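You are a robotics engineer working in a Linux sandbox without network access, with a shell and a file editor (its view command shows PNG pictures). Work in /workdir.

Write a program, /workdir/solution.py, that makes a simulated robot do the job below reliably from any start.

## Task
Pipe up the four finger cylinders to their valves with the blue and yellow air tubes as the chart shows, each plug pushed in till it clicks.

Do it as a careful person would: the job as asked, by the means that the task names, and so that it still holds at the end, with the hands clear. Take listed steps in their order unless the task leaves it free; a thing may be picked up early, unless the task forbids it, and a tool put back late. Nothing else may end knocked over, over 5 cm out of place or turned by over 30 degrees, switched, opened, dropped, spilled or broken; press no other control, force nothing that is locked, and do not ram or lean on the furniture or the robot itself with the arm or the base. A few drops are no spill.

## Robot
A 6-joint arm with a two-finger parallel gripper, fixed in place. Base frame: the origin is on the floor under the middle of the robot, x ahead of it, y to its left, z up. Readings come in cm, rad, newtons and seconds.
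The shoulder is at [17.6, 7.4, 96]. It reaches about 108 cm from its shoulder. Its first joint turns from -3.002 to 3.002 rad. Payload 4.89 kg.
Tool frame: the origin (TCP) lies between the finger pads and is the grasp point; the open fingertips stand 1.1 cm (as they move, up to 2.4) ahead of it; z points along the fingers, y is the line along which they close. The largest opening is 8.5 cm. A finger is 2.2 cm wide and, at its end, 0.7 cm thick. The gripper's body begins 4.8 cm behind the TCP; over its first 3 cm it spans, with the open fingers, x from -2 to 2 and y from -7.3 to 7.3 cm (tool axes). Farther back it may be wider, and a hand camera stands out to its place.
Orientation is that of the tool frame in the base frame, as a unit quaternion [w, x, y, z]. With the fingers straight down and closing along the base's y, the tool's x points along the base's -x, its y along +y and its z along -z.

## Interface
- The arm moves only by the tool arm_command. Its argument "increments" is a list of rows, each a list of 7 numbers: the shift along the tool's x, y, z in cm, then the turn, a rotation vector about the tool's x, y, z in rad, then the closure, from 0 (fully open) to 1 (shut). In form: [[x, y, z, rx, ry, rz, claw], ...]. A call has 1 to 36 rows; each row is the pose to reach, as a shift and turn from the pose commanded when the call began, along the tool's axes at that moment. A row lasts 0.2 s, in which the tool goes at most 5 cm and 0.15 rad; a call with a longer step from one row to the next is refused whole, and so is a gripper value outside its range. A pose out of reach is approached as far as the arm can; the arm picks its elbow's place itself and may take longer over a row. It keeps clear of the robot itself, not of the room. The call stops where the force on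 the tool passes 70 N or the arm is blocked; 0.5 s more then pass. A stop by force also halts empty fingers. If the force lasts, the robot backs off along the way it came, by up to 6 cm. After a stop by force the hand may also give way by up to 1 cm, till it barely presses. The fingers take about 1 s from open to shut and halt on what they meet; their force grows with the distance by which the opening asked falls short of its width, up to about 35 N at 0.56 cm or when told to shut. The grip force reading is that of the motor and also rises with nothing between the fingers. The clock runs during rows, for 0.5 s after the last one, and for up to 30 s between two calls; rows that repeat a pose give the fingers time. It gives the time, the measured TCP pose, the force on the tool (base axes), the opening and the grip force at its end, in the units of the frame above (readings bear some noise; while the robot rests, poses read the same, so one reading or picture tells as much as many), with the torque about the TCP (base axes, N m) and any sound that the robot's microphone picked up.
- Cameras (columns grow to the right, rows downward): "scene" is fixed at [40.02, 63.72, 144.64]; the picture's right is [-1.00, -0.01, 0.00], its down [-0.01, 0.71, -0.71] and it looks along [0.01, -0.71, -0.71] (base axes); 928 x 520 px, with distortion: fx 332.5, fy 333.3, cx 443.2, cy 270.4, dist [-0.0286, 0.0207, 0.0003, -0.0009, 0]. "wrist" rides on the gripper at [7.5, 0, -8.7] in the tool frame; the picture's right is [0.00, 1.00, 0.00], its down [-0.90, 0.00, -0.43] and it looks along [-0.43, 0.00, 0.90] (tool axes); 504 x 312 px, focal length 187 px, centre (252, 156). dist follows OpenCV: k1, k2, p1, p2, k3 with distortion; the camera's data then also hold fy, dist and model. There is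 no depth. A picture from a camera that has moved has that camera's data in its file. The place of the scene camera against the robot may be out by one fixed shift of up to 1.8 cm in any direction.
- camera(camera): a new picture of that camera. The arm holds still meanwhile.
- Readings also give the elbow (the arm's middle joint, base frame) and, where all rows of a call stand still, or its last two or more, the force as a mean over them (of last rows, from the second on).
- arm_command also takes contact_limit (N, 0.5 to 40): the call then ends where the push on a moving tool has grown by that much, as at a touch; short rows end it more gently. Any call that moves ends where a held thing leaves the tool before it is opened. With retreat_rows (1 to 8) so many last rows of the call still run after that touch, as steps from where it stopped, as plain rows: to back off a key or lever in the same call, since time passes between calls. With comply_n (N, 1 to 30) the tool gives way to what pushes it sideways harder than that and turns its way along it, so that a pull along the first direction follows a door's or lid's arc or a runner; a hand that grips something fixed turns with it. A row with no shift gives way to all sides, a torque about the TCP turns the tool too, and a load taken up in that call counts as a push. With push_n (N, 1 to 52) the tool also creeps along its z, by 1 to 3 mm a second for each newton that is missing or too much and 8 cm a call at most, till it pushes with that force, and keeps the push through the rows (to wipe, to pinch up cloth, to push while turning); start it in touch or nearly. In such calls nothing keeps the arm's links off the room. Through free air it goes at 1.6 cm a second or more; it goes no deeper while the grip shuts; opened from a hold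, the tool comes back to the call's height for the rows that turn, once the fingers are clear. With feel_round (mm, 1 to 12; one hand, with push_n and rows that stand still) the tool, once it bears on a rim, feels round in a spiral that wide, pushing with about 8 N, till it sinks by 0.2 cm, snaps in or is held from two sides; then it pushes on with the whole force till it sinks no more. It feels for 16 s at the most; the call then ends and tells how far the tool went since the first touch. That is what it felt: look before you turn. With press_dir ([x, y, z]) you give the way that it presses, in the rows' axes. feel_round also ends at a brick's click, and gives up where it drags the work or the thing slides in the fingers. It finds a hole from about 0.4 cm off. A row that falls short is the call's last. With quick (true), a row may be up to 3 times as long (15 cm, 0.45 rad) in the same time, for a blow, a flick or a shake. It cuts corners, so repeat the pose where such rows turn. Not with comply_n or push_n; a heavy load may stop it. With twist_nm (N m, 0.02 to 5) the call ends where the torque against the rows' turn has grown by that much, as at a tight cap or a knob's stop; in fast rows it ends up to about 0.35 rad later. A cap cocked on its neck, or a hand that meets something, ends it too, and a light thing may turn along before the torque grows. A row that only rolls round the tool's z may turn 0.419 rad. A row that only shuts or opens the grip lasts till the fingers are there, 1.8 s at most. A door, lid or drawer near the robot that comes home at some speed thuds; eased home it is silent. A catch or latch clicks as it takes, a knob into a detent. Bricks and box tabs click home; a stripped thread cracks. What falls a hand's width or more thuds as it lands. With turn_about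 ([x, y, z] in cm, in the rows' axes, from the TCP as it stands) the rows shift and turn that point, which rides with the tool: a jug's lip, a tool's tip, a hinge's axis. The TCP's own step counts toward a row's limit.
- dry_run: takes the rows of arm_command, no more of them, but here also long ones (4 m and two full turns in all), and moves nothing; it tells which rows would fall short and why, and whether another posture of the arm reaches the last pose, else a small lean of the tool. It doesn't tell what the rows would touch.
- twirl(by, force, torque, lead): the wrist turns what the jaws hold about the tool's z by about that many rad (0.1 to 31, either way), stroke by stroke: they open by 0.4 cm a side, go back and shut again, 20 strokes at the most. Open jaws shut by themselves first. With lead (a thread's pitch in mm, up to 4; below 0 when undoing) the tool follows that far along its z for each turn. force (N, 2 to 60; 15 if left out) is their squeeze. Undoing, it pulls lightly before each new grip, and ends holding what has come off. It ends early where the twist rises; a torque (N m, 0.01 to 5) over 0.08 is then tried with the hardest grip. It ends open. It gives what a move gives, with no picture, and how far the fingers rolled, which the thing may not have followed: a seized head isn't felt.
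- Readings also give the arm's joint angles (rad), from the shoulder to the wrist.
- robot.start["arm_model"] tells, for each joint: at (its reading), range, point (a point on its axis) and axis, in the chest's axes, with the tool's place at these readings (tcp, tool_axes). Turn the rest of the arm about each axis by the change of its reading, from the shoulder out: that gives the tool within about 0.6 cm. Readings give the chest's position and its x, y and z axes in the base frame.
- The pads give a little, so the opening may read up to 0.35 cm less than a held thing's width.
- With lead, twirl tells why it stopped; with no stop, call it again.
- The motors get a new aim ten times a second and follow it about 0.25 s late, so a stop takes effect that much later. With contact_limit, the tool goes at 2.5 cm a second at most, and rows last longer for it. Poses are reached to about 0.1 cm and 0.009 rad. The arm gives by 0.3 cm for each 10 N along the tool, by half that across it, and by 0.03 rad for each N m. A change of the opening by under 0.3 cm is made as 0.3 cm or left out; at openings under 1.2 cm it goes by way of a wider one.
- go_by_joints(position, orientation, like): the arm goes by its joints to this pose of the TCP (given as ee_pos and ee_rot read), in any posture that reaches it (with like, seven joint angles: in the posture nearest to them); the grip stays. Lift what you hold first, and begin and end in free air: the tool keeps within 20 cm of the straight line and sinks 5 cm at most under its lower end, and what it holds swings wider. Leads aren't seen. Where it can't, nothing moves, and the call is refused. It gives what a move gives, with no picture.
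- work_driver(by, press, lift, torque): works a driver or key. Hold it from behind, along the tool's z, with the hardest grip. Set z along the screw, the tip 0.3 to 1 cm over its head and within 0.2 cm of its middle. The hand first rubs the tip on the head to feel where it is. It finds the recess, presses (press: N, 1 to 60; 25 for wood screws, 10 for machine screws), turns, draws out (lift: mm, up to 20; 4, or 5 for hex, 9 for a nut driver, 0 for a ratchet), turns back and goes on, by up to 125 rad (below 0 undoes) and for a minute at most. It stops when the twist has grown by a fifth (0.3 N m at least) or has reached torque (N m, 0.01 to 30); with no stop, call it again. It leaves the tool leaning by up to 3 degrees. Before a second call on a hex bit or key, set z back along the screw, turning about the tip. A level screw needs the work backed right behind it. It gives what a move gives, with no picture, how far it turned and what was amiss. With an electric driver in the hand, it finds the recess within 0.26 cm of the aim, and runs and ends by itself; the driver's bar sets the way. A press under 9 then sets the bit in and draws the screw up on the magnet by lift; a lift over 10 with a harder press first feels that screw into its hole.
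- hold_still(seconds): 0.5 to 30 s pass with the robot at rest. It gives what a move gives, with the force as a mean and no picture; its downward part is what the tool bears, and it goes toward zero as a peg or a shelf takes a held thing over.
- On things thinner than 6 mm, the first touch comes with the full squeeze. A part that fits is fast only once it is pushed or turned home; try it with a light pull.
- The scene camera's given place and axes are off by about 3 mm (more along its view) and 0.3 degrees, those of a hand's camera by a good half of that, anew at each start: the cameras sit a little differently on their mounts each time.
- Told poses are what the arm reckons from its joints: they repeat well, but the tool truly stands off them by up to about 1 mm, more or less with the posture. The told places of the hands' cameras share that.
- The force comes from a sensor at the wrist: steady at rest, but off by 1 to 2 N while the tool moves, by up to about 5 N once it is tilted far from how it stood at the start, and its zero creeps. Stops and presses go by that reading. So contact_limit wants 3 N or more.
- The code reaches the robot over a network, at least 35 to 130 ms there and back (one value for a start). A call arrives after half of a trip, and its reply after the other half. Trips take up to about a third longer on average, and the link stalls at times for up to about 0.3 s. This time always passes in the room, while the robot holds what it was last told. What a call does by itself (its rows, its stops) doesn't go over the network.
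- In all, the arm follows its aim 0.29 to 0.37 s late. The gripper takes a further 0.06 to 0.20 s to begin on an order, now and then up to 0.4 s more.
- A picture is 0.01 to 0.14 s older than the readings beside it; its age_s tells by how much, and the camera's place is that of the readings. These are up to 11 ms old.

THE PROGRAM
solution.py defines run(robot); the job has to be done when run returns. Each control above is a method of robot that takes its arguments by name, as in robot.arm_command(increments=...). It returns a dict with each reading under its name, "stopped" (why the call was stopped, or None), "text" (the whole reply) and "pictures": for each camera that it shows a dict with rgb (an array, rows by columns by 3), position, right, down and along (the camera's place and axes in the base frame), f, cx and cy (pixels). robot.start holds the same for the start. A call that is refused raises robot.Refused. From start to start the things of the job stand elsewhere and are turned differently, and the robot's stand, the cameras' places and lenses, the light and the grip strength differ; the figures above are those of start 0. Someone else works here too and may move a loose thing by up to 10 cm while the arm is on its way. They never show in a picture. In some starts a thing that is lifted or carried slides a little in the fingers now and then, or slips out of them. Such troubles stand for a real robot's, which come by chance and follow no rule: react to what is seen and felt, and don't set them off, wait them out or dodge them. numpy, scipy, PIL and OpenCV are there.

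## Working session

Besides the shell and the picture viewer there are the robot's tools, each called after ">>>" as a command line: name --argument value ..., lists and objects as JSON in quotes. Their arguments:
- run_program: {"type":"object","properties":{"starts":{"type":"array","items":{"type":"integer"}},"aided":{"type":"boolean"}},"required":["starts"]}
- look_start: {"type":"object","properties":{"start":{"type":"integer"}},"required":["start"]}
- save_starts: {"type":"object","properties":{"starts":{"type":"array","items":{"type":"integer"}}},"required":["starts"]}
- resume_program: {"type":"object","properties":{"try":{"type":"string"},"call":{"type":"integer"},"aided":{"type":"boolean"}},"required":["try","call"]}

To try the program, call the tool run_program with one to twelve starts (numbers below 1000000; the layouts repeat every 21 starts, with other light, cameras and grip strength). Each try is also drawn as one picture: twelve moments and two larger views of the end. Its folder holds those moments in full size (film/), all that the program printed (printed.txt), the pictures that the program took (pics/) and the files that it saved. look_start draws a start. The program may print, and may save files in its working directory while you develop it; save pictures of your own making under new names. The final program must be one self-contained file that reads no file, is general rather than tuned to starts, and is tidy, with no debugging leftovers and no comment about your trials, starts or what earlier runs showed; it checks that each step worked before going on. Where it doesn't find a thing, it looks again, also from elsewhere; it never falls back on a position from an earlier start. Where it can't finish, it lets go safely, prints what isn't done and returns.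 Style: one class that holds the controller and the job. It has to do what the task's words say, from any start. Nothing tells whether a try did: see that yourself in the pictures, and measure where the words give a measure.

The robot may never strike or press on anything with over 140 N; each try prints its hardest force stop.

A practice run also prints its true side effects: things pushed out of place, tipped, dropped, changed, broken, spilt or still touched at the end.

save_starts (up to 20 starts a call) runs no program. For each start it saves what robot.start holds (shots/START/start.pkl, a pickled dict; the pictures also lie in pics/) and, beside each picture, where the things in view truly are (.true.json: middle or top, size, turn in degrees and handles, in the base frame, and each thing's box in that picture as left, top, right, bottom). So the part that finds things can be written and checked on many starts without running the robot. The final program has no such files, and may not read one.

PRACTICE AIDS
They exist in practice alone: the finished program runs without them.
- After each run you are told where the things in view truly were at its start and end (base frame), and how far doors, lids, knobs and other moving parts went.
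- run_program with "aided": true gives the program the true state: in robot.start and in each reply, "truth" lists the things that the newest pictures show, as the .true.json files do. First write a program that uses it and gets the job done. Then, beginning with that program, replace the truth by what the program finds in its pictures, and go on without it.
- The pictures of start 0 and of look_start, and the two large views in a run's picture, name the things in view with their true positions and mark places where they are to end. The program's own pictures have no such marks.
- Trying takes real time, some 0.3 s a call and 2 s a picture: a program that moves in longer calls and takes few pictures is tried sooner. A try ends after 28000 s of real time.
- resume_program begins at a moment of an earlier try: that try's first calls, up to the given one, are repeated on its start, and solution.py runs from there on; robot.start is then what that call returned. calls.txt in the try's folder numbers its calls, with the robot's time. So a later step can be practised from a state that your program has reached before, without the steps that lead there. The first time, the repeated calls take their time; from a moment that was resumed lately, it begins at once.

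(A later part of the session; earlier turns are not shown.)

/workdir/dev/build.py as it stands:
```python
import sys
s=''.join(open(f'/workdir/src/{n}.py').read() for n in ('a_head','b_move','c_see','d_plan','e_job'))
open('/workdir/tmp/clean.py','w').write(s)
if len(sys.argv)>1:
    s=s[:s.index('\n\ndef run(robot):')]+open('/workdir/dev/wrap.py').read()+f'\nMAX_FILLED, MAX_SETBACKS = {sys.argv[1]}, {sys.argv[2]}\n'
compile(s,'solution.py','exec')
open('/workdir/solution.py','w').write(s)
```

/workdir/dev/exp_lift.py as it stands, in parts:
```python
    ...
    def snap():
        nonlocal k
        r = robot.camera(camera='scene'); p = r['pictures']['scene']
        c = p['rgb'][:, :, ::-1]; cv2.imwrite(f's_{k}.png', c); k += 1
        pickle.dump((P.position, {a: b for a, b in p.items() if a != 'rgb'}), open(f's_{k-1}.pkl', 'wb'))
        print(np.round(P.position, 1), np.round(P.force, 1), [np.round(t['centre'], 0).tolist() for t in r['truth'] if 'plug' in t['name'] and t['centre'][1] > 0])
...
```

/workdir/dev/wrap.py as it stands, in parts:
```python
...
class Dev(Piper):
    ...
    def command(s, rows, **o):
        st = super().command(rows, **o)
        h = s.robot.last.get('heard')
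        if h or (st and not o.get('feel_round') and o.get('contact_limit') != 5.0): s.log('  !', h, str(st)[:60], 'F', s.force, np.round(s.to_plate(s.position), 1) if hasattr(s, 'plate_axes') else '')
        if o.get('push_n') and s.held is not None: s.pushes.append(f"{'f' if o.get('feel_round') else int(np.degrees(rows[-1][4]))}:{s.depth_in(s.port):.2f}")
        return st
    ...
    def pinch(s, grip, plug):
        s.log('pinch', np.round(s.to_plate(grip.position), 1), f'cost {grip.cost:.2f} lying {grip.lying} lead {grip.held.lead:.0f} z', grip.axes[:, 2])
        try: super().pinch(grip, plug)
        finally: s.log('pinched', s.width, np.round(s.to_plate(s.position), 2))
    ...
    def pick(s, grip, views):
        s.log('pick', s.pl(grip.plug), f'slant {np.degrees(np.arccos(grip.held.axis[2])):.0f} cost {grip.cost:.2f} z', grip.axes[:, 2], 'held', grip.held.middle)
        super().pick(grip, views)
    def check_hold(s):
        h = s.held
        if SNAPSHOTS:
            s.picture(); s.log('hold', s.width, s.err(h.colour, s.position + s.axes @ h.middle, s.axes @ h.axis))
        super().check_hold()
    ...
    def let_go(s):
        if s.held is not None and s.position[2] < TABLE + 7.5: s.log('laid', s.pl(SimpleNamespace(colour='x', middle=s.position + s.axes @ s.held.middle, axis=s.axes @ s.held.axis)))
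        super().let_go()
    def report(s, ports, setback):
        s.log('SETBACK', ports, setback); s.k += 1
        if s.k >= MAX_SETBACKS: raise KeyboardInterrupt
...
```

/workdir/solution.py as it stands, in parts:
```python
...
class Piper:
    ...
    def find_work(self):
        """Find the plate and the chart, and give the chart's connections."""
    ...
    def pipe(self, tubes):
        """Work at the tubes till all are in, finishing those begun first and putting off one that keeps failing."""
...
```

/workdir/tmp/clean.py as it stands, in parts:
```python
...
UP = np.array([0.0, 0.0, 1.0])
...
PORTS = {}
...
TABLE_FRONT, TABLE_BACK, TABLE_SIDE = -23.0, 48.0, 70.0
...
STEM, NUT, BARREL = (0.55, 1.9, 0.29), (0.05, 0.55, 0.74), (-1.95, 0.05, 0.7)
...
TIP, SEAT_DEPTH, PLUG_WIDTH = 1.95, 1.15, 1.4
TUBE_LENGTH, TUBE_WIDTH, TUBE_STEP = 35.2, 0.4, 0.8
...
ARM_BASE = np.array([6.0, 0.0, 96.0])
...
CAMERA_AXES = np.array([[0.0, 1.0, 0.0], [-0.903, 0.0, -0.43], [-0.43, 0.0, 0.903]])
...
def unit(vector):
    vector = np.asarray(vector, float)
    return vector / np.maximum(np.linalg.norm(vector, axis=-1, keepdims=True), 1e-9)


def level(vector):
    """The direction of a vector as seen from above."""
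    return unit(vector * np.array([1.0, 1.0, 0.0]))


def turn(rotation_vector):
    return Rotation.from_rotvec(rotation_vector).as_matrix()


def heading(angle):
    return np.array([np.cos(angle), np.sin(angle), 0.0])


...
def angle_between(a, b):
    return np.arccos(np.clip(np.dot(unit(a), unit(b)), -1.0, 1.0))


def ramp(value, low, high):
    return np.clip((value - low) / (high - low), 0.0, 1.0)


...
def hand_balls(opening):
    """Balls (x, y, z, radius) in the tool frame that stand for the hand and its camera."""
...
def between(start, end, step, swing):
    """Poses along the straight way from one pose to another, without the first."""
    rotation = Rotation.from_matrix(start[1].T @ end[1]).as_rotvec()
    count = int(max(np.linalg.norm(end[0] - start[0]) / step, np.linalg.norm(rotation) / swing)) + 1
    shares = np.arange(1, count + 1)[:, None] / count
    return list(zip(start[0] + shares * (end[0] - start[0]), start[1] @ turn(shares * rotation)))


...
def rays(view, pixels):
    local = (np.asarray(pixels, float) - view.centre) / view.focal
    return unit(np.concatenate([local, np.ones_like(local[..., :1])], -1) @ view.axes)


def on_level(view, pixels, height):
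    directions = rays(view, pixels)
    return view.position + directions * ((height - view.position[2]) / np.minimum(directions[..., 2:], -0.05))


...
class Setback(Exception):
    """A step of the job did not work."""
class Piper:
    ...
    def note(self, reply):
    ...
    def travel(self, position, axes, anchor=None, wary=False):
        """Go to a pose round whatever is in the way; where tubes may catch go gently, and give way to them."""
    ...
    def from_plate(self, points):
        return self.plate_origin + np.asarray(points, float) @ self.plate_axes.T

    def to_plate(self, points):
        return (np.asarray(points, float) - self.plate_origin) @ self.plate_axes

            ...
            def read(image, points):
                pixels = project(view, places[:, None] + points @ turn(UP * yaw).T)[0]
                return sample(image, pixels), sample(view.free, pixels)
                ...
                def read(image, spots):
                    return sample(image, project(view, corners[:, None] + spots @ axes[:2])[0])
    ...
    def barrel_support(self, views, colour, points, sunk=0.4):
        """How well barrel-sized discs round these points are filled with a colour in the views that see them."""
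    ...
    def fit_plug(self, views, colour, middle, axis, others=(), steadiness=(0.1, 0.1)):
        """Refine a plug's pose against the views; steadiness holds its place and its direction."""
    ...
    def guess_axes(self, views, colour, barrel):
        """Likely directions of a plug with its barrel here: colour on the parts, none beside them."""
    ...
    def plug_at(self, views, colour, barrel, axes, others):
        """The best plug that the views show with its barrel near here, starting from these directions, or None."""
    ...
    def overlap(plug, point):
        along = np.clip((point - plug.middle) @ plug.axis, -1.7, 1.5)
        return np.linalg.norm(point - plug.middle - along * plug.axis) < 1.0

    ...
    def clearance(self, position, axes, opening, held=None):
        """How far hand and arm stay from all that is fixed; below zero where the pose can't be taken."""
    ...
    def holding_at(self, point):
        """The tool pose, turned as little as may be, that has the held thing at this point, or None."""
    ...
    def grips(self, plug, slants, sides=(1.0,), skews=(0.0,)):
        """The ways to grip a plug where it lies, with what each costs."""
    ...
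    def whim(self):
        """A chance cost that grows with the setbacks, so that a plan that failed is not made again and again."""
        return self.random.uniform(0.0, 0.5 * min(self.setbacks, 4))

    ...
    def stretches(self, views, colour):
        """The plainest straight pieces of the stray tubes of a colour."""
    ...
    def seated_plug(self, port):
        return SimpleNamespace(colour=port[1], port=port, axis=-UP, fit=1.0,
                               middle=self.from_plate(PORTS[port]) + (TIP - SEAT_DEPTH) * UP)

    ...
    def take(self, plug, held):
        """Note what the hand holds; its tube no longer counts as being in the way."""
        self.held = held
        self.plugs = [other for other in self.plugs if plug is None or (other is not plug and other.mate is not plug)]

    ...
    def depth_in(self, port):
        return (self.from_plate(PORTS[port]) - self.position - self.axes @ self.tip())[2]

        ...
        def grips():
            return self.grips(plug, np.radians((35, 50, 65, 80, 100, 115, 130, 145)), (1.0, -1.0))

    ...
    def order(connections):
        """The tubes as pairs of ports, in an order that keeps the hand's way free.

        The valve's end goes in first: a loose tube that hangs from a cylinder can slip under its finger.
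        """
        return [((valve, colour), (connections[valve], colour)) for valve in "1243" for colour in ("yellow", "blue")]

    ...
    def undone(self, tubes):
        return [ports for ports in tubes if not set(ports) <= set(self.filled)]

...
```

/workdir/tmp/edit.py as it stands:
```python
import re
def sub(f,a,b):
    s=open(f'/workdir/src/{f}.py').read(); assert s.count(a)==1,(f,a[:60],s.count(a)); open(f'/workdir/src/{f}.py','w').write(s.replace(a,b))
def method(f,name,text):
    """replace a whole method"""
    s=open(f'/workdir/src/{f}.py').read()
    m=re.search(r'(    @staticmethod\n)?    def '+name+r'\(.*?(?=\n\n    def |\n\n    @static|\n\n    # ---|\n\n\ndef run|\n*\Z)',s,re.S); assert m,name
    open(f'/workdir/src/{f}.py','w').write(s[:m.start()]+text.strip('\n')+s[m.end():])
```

```bash
cd /workdir && cat > tmp/e_tidy.py <<'E'
import sys; sys.path.insert(0,'/workdir/tmp')
from edit import sub, method
# ---- head
sub('a_head','''till the microphone hears it snap. Lengths are in cm, angles in rad.''','''till the microphone hears it snap. Each tube is traced in the pictures, so that its
second plug goes to the partner of its first. Lengths are in cm, angles in rad.''')
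sub('a_head','''def ramp(value, low, high):
''','''def ramp(value, low, high):
    """0 up to low, 1 from high on, and a straight line between."""
''')
sub('a_head','''def rays(view, pixels):
''','''def rays(view, pixels):
    """The directions in which these pixels look."""
''')
sub('a_head','''def on_level(view, pixels, height):
''','''def on_level(view, pixels, height):
    """Where these pixels' rays come down to a height."""
''')
sub('a_head','''def project(view, points):''','''def gap_between(one, two, lever):
    """How far two poses are apart, with their turn counted at this lever."""
    return np.linalg.norm(one[0] - two[0]) + lever * np.linalg.norm(one[1] - two[1])


def project(view, points):''')
# ---- move
sub('b_move','''    def note(self, reply):
''','''    def note(self, reply):
        """Keep a reply's readings; tell why its call was stopped, if it was."""
''')
sub('b_move','''np.argmin([np.linalg.norm(p - self.position) + 10.0 * np.linalg.norm(a - self.axes) for p, a in trail])''','''np.argmin([gap_between(pose, (self.position, self.axes), 10.0) for pose in trail])''')
sub('b_move','''        dodges = [(aside, axes) for aside in np.array([(0, 0, 0), (0, 6, 0), (0, -6, 0), (5, 0, 0), (-6, 0, 0)]) @ axes.T]
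''','''        dodges = [(axes @ aside, axes) for aside in ((0, 0, 0), (0, 6, 0), (0, -6, 0), (5, 0, 0), (-6, 0, 0))]
''')
sub('b_move','''            try:
                self.travel(start + aside, turned, wary=True)
                self.travel(next((top for top in tops if self.clearance(top, turned, self.opening) > 2.0), tops[0]), turned, wary=True)
''','''            top = next((top for top in tops if self.clearance(top, turned, self.opening) > 2.0), tops[0])
            try:
                self.travel(start + aside, turned, wary=True)
                self.travel(top, turned, wary=True)
''')
# ---- see
sub('c_see','''                border = np.clip((read(view.green, edge - (0.0, 1.0)) - read(view.green, edge + (0.0, 1.0))) / 0.1, -1, 1)
''','''                below, above = (read(view.green, edge + (0.0, up)) for up in (-1.0, 1.0))
                border = np.clip((below - above) / 0.1, -1.0, 1.0)
''')
sub('c_see','''            box = slice(corners[:, 1].min(), corners[:, 1].max() + 2), slice(corners[:, 0].min(), corners[:, 0].max() + 2)
''','''            box = tuple(slice(corners[:, k].min(), corners[:, k].max() + 2) for k in (1, 0))
''')
sub('c_see','''        red, green, blue = cv2.GaussianBlur(view.rgb, (0, 0), 0.7).transpose(2, 0, 1) + 0.25 * np.median(view.grey) + 5.0
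''','''        smooth = cv2.GaussianBlur(view.rgb, (0, 0), 0.7) + 0.25 * np.median(view.grey) + 5.0
        red, green, blue = smooth.transpose(2, 0, 1)
''')
sub('c_see','''                score += read("yellow", 1.3, 0.0) + read("yellow", 2.1, 0.0) - read(colour, 3.6, 0.0) - read(colour, 4.2, 0.0)
''','''                score += read("yellow", 1.3, 0.0) + read("yellow", 2.1, 0.0)
                score -= read(colour, 3.6, 0.0) + read(colour, 4.2, 0.0)
''')
sub('c_see','''            plugs += filter(sound, [self.fit_plug(views, colour, plugs[0].middle - 1.4 * plugs[0].axis, -plugs[0].axis, others)])
''','''            turned_round = plugs[0].middle - 1.4 * plugs[0].axis, -plugs[0].axis
            plugs += filter(sound, [self.fit_plug(views, colour, *turned_round, others)])
''')
sub('c_see','''            if all(np.linalg.norm(barrel - place) > 0.7 for place in tried) and not any(self.overlap(p, barrel) for p in plugs):
                tried.append(barrel)
                plugs += filter(None, [self.plug_at(views, colour, barrel, self.guess_axes(views, colour, barrel), plugs)])
''','''            fresh = all(np.linalg.norm(barrel - place) > 0.7 for place in tried)
            if fresh and not any(self.overlap(plug, barrel) for plug in plugs):
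                tried.append(barrel)
                axes = self.guess_axes(views, colour, barrel)
                plugs += filter(None, [self.plug_at(views, colour, barrel, axes, plugs)])
''')
sub('c_see','''        lowest = min(plug.middle[2] + along * plug.axis[2] - radius * flat for along, radius in (STEM[1:], (0.55, 0.7), BARREL[::2]))
''','''        rims = (STEM[1], STEM[2]), (NUT[1], BARREL[2]), (BARREL[0], BARREL[2])
        lowest = min(plug.middle[2] + along * plug.axis[2] - radius * flat for along, radius in rims)
''')
sub('c_see','''    def overlap(plug, point):
''','''    def overlap(plug, point):
        """Whether a plug takes up this point."""
''')
sub('c_see','''        over_ports = self.from_plate([PORTS[port] + up * UP for port in self.filled for up in (2.0, 3.2, 4.4)] + [-9.0 * UP])
''','''        over_ports = np.reshape([PORTS[port] + up * UP for port in self.filled for up in (2.0, 3.2, 4.4)], (-1, 3))
''')
sub('c_see','''(cdist(points, over_ports).min(axis=1) > 1.3))''','''(cdist(self.to_plate(points), over_ports).min(axis=1, initial=np.inf) > 1.3))''')
sub('c_see','''        fan = np.array([(0.0, 0.0)] + [bend * heading(2 * np.pi * (k + bend) / count)[:2]
                                       for bend, count in ((0.13, 6), (0.3, 8), (0.55, 10), (0.85, 10)) for k in range(count)])
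''','''        rings = (0.0, 1), (0.13, 6), (0.3, 8), (0.55, 10), (0.85, 10)
        fan = np.array([bend * heading(2 * np.pi * (k + bend) / n)[:2] for bend, n in rings for k in range(n)])
''')
sub('c_see','''            turned = unit(last.directions[:, None] + fan @ np.stack([one, np.cross(last.directions, one)], 1)).reshape(-1, 3)
''','''            sideways = np.stack([one, np.cross(last.directions, one)], 1)
            turned = unit(last.directions[:, None] + fan @ sideways).reshape(-1, 3)
''')
sub('c_see','''                kept = np.union1d(kept, order[np.sort(np.unique(cells @ 37 ** np.arange(6), return_index=True)[1])][:50])
''','''                firsts = np.sort(np.unique(cells @ 37 ** np.arange(6), return_index=True)[1])
                kept = np.union1d(kept, order[firsts[:50]])
''')
# ---- plan
sub('d_plan','''                way.cost += 0.1 * brush + 0.3 * snag + 2.0 * max(wanted - gap, 0.0) if gap > 0.4 * wanted - 0.1 else np.inf
''','''                way.cost += 0.1 * brush + 0.3 * snag
                way.cost += 2.0 * max(wanted - gap, 0.0) if gap > 0.4 * wanted - 0.1 else np.inf
''')
sub('d_plan','''        wishes = [(3.0 * angle_between(direction, offset) + 2.0 * (scale - 1.0) + 0.25 * abs(swing), direction, scale, swing)
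                  for direction in directions if direction @ offset > 0.6 * reach
                  for scale in (1.0, 1.15, 1.35, 1.7) for swing in (0.0, 0.6, -0.6, 1.2, -1.2, 1.9, -1.9, 2.6, -2.6)]
        balls, found = hand_balls(self.opening) + (0, 0, 0, 1.5), 0
        for _, direction, scale, swing in sorted(wishes, key=lambda wish: wish[0]):
''','''        choices = list(product(directions[directions @ offset > 0.6 * reach], (1.0, 1.15, 1.35, 1.7),
                               (0.0, 0.6, -0.6, 1.2, -1.2, 1.9, -1.9, 2.6, -2.6)))
        costs = [3.0 * angle_between(direction, offset) + 2.0 * (scale - 1.0) + 0.25 * abs(swing)
                 for direction, scale, swing in choices]
        balls, found = hand_balls(self.opening) + (0, 0, 0, 1.5), 0
        for direction, scale, swing in (choices[k] for k in np.argsort(costs, kind="stable")):
''')
sub('d_plan','''            cost = 2.0 * max(0.8 - depth, 0.0) ** 2 + 5.0 * max(0.58 - depth, 0.0) + 0.7 * abs(axes[2, 1]) + 2.0 * abs(skew)
''','''            cost = 2.0 * max(0.8 - depth, 0.0) ** 2 + 5.0 * max(0.58 - depth, 0.0) + 0.7 * abs(axes[2, 1])
''')
sub('d_plan','''                grips.append(SimpleNamespace(position=position, axes=axes, held=held, cost=cost + self.whim(), plug=plug))
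''','''                cost += self.whim()
                grips.append(SimpleNamespace(position=position, axes=axes, held=held, cost=cost, plug=plug))
''')
sub('d_plan','''def grips(self, plug, slants, sides=(1.0,), skews=(0.0,)):''','''def grips(self, plug, slants, sides=(1.0,)):''')
sub('d_plan','''        grips = []
        for slant, side, skew, roll in product(slants, sides, skews, np.radians(np.arange(-180, 180, 12))):
            axis = turn(skew * UP) @ plug.axis
''','''        grips, axis = [], plug.axis
        for slant, side, roll in product(slants, sides, np.radians(np.arange(-180, 180, 12))):
''')
# ---- job
sub('e_job','''                view = SimpleNamespace(position=camera, axes=CAMERA_AXES @ axes.T, focal=self.open_view.focal, centre=self.open_view.centre)
''','''                view = SimpleNamespace(position=camera, axes=CAMERA_AXES @ axes.T,
                                       focal=self.open_view.focal, centre=self.open_view.centre)
''')
sub('e_job','''        if not poses:
            return
        directions, gains = map(np.array, zip(*sights))
''','''        if not poses:
            raise Setback("there is no place to look from")
        directions, gains = map(np.array, zip(*sights))
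''')
sub('e_job','''            efforts = [np.linalg.norm(position - self.position) / 20.0 + np.linalg.norm(axes - self.axes) for position, axes in poses]
            best = np.argmax(gains.sum(axis=1) / (6.0 + np.array(efforts)))
''','''            efforts = np.array([gap_between(pose, (self.position, self.axes), 20.0) for pose in poses])
            best = np.argmax(gains.sum(axis=1) / (120.0 + efforts))
''')
sub('e_job','''            if len(views) == wanted:
                return
''','''            if len(views) == wanted:
                return
        if len(views) < 2:
            raise Setback("the hand can't get to where it would look from")
''')
sub('e_job','''        for plug in [plug for plug in plugs if plug.margin < 10.0 and plug.fit > 0.7 and len(plug.tube) == len(plug.steps)]:
''','''        unsure = [plug for plug in plugs if plug.margin < 10.0 and plug.fit > 0.7]
        for plug in [plug for plug in unsure if len(plug.tube) == len(plug.steps)]:
''')
sub('e_job','''        table = self.from_plate(np.stack(np.meshgrid(np.arange(-23.0, 24.0, 0.3), [*across, *-across], 0.3), -1).reshape(-1, 3))
''','''        grid = np.meshgrid(np.arange(TABLE_FRONT, 24.0, 0.3), [*across, *-across], 0.3)
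        table = self.from_plate(np.stack(grid, -1).reshape(-1, 3))
''')
sub('e_job','''    def seated_plug(self, port):
''','''    def seated_plug(self, port):
        """The plug that is home in a port."""
''')
sub('e_job','''                shown = {colour: dict(zip(doubtful, self.barrel_support(views, colour, barrels, 1.6))) for colour in ("blue", "yellow")}
''','''                shown = {colour: dict(zip(doubtful, self.barrel_support(views, colour, barrels, 1.6)))
                         for colour in ("blue", "yellow")}
''')
sub('e_job','''        self.filled = [port for port in self.filled if port not in doubtful or shown["blue"][port] + shown["yellow"][port] > 0.45]
''','''        empty = [port for port in doubtful if shown["blue"][port] + shown["yellow"][port] <= 0.45]
        self.filled = [port for port in self.filled if port not in empty]
''')
sub('e_job','''        self.take(plug, SimpleNamespace(colour=plug.colour, middle=(plug.middle - self.position) @ self.axes * (1, 0, 1),
                                        axis=unit(plug.axis @ self.axes * (1, 0, 1)), width=PLUG_WIDTH, lead=0.0))
''','''        middle, axis = np.array([plug.middle - self.position, plug.axis]) @ self.axes * (1, 0, 1)
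        self.take(plug, SimpleNamespace(middle=middle, axis=unit(axis), width=PLUG_WIDTH, lead=0.0))
''')
sub('e_job','''    def check_hold(self):
''','''    def check_hold(self):
        """Make sure that the fingers still stand a barrel's width apart."""
''')
sub('e_job','''    def let_go(self):
''','''    def let_go(self):
        """Open the fingers and take the hand clear of the work."""
''')
sub('e_job','''    def depth_in(self, port):
''','''    def depth_in(self, port):
        """How far the held plug's tip is below a port's mouth."""
''')
sub('e_job','''            self.command([np.zeros(6)] * 3, push_n=7.0 + max(rest[0][2], 0.0) / 2, feel_round=3.0, press_dir=-UP @ self.axes)
''','''            push = 7.0 + max(rest[0][2], 0.0) / 2
            self.command([np.zeros(6)] * 3, push_n=push, feel_round=3.0, press_dir=-UP @ self.axes)
''')
sub('e_job','''"""Lift the held tube clear of the others, and set its loose end down on a free spot near a goal; give the spot."""''','''"""Lift the held tube clear of the others, and set its loose end on a free spot near a goal; give the spot."""''')
sub('e_job','''        top = next(filter(None, (self.holding_at(point - inward * level(point - ARM_BASE)) for inward in (0.0, 5.0, 10.0, 18.0))), None)
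''','''        tops = (self.holding_at(point - inward * level(point - ARM_BASE)) for inward in (0.0, 5.0, 10.0, 18.0))
        top = next(filter(None, tops), None)
''')
sub('e_job','''        room = np.minimum(*(cdist(spots + slip * level(spots - goal), clutter).min(axis=1, initial=7.0) for slip in (0.0, 3.0)))
        costs = 0.4 * np.maximum(np.linalg.norm(spots - goal, axis=1) - 22.0, 0.0) - room + 0.05 * np.linalg.norm(spots - ARM_BASE, axis=1)
''','''        room = np.minimum(cdist(spots, clutter), cdist(spots + 3.0 * level(spots - goal), clutter))
        costs = 0.05 * np.linalg.norm(spots - ARM_BASE, axis=1) - room.min(axis=1, initial=7.0)
        costs += 0.4 * np.maximum(np.linalg.norm(spots - goal, axis=1) - 22.0, 0.0)
''')
sub('e_job','''        for x, y, yaw in product(np.arange(-14.0, 11.0, 3.0), (22.0, 25.0, 28.0, 31.0, 34.0), np.radians(np.arange(0, 360, 20))):
''','''        for x, y, yaw in product(range(-14, 11, 3), range(22, 35, 3), np.radians(np.arange(0, 360, 20))):
''')
sub('e_job','''            cost += 0.04 * abs(x + 6.0) + 0.3 * max(-15.0 - x, 0.0) + 0.3 * max(28.0 - abs(y), 0.0) + 0.2 * max(14.0 - span, 0.0)
            cost += 1.2 * angle_between(axis, level(middle - source)) + 0.3 * angle_between(axis, start)
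''','''            cost += 0.04 * abs(x + 6.0) + 0.3 * max(-15.0 - x, 0.0) + 0.3 * max(28.0 - abs(y), 0.0)
            cost += 1.2 * angle_between(axis, level(middle - source)) + 0.3 * angle_between(axis, start)
            cost += 0.2 * max(14.0 - span, 0.0)
''')
sub('e_job','''            self.pinch(self.best(self.pinches(seated.tube[:13:-1], TIP + TUBE_LENGTH - TUBE_STEP * len(seated.tube))), seated)
        else:
            self.pinch(self.best([grip for tube in self.stretches(views, ports[0][1]) for grip in self.pinches(tube)]), None)
''','''            unseen = TIP + TUBE_LENGTH - TUBE_STEP * len(seated.tube)
            self.pinch(self.best(self.pinches(seated.tube[:13:-1], unseen)), seated)
        else:
            pinches = [grip for tube in self.stretches(views, ports[0][1]) for grip in self.pinches(tube)]
            self.pinch(self.best(pinches), None)
''')
sub('e_job','''                plugs = [plug for plug in loose if (plug.mate.port is None if plug.mate else margin < 10.0 and not begun)
                         and plug.fit > 0.65 and (margin < 10.0 or side * self.to_plate(plug.middle)[1] > 0.0)]
''','''                lenient = margin < 10.0
                plugs = [plug for plug in loose if (plug.mate.port is None if plug.mate else lenient and not begun)
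                         and plug.fit > 0.65 and (lenient or side * self.to_plate(plug.middle)[1] > 0.0)]
''')
sub('e_job','''    def undone(self, tubes):
''','''    def undone(self, tubes):
        """The tubes that are not yet in both their ports."""
''')
E
python3 tmp/e_tidy.py && python3 dev/build.py && python3 tmp/lint.py && awk 'length>120 {print FILENAME":"FNR": "$0}' src/*.py; grep -n "held.colour\|h.colour" src/*.py dev/wrap.py; cat tmp/smoke.py; cat dev/off.py
```

```text
once: ['__init__']
nodoc ['unit', 'turn', 'heading', 'angle_between', 'run', '__init__', 'set_grip', 'picture', 'from_plate', 'to_plate', 'set_plate', 'hidden_by_plate', 'heard', 'best', 'report', 'run', 'scores', 'misfit', 'sound', 'length', 'sight', 'cheapest', 'grips', 'read', 'misfit', 'slopes', 'read', 'read']
1619 lines; over120: 0 max 120
attr never read {None}
dev/wrap.py:102:            s.picture(); s.log('hold', s.width, s.err(h.colour, s.position + s.axes @ h.middle, s.axes @ h.axis))
import sys; sys.path.insert(0,'/workdir/dev')
from off import *
for f in sys.argv[1:]:
    P,V,D=load(f); t0=time.process_time()
    for v in V: P.situate(v)
    P.take_stock(V); t1=time.process_time()
    nm = lambda p: '-' if p is None else p.port[0] + p.colour[0] if p.port else str(next((i for i, q in enumerate(P.plugs) if q is p), '?'))
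    print(f,len(V),f'{t1-t0:.0f}s',' '.join(nm(p) + (':' + pl(P,p) + f'f{p.fit:.2f}' if not p.port else '') + '>' + nm(p.mate) + f'm{p.margin:.0f}' for p in P.plugs))
    print(' strays',{k:len(v) for k,v in P.strays.items()})
    for c in ('blue','yellow'):
        t=time.process_time(); S=P.stretches(V,c); G=[g for tube in S for g in P.pinches(tube)]
        print(' ',c,len(S),len(G),[np.round(P.to_plate(s[3]),0)[:2] for s in S],f'{time.process_time()-t:.1f}s', None if not G else np.round(P.to_plate(P.best(G).position),1))
    for p in P.plugs:
        if p.port is None:
            t=time.process_time(); g=P.plan_plug(p,('B',p.colour)); print('  plan',pl(P,p),None if g is None else round(g.cost,2),f'{time.process_time()-t:.1f}s')
import sys,pickle,time,json,glob,os
exec(''.join(open(f'/workdir/src/{n}.py').read() for n in ('a_head','b_move','c_see','d_plan','e_job')))
np.set_printoptions(precision=2,suppress=True,linewidth=200)
START=pickle.load(open('/workdir/shots/0/start.pkl','rb'))
def picture(d,n):
    c=pickle.load(open(f'{d}/v_{n:04d}.pkl','rb')); c['rgb']=cv2.imread(f'{d}/v_{n:04d}.png')[:,:,::-1]; return c
def load(f,views=True):
    D=pickle.load(open(f,'rb')); P=Piper(SimpleNamespace(start=START))
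    for k,v in D['state'].items(): setattr(P,k,v)
    P.plugs=[SimpleNamespace(**p) for p in P.plugs]
    for p in P.plugs: p.mate=None if p.mate is None else P.plugs[p.mate]
    P.partner={}
    for c in ('blue','yellow'):
        for a,b in ('1B','2A','3D','4C'): P.partner[a,c]=(b,c); P.partner[b,c]=(a,c)
    V=[]
    for n,o,t,tool in D['views'] if views else ():
        v=P.make_view(picture(os.path.dirname(f),n),o); v.truth=t; v.tool=tool; v.n=n; V.append(v)
    return P,V,D
def overlay(P,v,sc=1.0,img=None):
    im=cv2.resize(np.ascontiguousarray((v.rgb if img is None else img)[:,:,::-1]).astype(np.uint8),None,fx=sc,fy=sc,interpolation=cv2.INTER_CUBIC)
    px=lambda c:((project(v,np.array(c))[0].clip(-2000,2000)+.5)*sc*16).astype(np.int32)
    for i,p in enumerate(P.plugs):
        col=(0,0,255) if p.colour=='blue' else (255,0,255)
        if len(getattr(p,'tube',[]))>1:
            for q in px(p.tube): cv2.circle(im,tuple(q),12,col,-1,cv2.LINE_AA,4)
        if not p.port:
            a,b=px([p.middle-2*p.axis,p.middle+2*p.axis]); cv2.line(im,tuple(a),tuple(b),(0,0,0),1,cv2.LINE_AA,4); cv2.putText(im,str(i),tuple(b//16),0,.4,(255,255,255),1)
    cv2.putText(im,str(v.n),(3,14),0,.5,(0,0,255),1)
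    return im
def grid(ims,cols,out='/workdir/tmp/a.png'):
    ims=list(ims)
    while len(ims)%cols: ims.append(ims[0]*0)
    cv2.imwrite(out,np.vstack([np.hstack(ims[i:i+cols]) for i in range(0,len(ims),cols)]))
def pl(P,p): return f"{p.colour[0]}{np.round(P.to_plate(p.middle),1)}y{np.degrees(np.arctan2(p.axis[1],p.axis[0])):.0f}p{np.degrees(np.arcsin(p.axis[2])):.0f}"
if __name__=='__main__':
    ims=[]
    for f in sys.argv[1:]:
        P,V,D=load(f); ims+=[overlay(P,v) for v in V]
    grid(ims,3)
def crops(P,V,point,half=5.0,size=260,marks=True):
    ims=[]
    for v in V:
        px,d=project(v,np.array(point,float)); sc=size/(2*half*v.focal/d)
        big=overlay(P,v,sc) if marks else cv2.resize(np.ascontiguousarray(v.rgb[:,:,::-1]).astype(np.uint8),None,fx=sc,fy=sc,interpolation=cv2.INTER_CUBIC)
        ims.append(cv2.warpAffine(big,np.array([[1,0,size/2-px[0]*sc],[0,1,size/2-px[1]*sc]]),(size,size)))
    return ims
```

```bash
cd /workdir && cat > tmp/e_t2.py <<'E'
import sys; sys.path.insert(0,'/workdir/tmp')
from edit import sub, method
method('e_job','run','''
    def run(self):
        """Do the job, and print what is left undone."""
        tubes = []
        try:
            tubes = self.order(self.find_work())
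            self.partner = {port: other for ports in tubes for port, other in permutations(ports)}
            self.pipe(tubes)
        except Setback as setback:
            print(f"{'The ports are unchecked' if tubes else 'No tube is in'}: {setback}")
        for ports in self.undone(tubes):
            self.report(ports, "not done")
''')
E
python3 tmp/e_t2.py && sed -i "s/s.err(h.colour, s.position/s.err(s.colour, s.position/; s/        super().pick(grip, views)/        s.colour = grip.plug.colour; super().pick(grip, views)/" dev/wrap.py && python3 dev/build.py && tail -45 solution.py
export OMP_NUM_THREADS=1
F="$(ls runs/014_start35/d_*_stock.pkl | sed -n '1p;6p;15p') $(ls runs/014_start22/d_*_stock.pkl | sed -n '4p;11p')"
python3 tmp/smoke.py $F | sed -E 's/ [0-9.]+s( |$)/ /' > tmp/new.txt &
sed 's#/workdir/src/#/workdir/src_v4/#' dev/off.py > dev/off_old.py; sed 's/from off import/from off_old import/' tmp/smoke.py > tmp/smoke_old.py
python3 tmp/smoke_old.py $F | sed -E 's/ [0-9.]+s( |$)/ /' > tmp/old.txt; wait; wc -l tmp/old.txt; diff tmp/old.txt tmp/new.txt | cut -c1-260 | head -30
```

```text
        try:
            if self.held and self.width > 0.1:
                self.lay_down(side, anchor)
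        finally:
            if self.opening != RELEASE_OPENING:
                self.let_go()

    def pipe(self, tubes):
        """Work at the tubes till all are in, finishing those begun first and putting off one that keeps failing."""
        tries = dict.fromkeys(tubes, 0)
        while todo := [ports for ports in self.undone(tubes) if tries[ports] < 18]:
            ports = min(todo, key=lambda ports: (tries[ports] // 9, set(ports).isdisjoint(self.filled)))
            tries[ports] += 1
            count = len(self.filled)
            try:
                self.advance(ports)
            except Setback as setback:
                self.report(ports, setback)
            self.setbacks = 0 if len(self.filled) > count else self.setbacks + 1
            if self.heard("pop", self.checked) or not self.undone(tubes):
                self.check_ports()

    def undone(self, tubes):
        """The tubes that are not yet in both their ports."""
        return [ports for ports in tubes if not set(ports) <= set(self.filled)]

    @staticmethod
    def report(ports, setback):
        print(f"{ports[0][1]} tube {ports[0][0]} to {ports[1][0]}: {setback}")

    def run(self):
        """Do the job, and print what is left undone."""
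        tubes = []
        try:
            tubes = self.order(self.find_work())
            self.partner = {port: other for ports in tubes for port, other in permutations(ports)}
            self.pipe(tubes)
        except Setback as setback:
            print(f"{'The ports are unchecked' if tubes else 'No tube is in'}: {setback}")
        for ports in self.undone(tubes):
            self.report(ports, "not done")


def run(robot):
    Piper(robot).run()
51 tmp/old.txt
```

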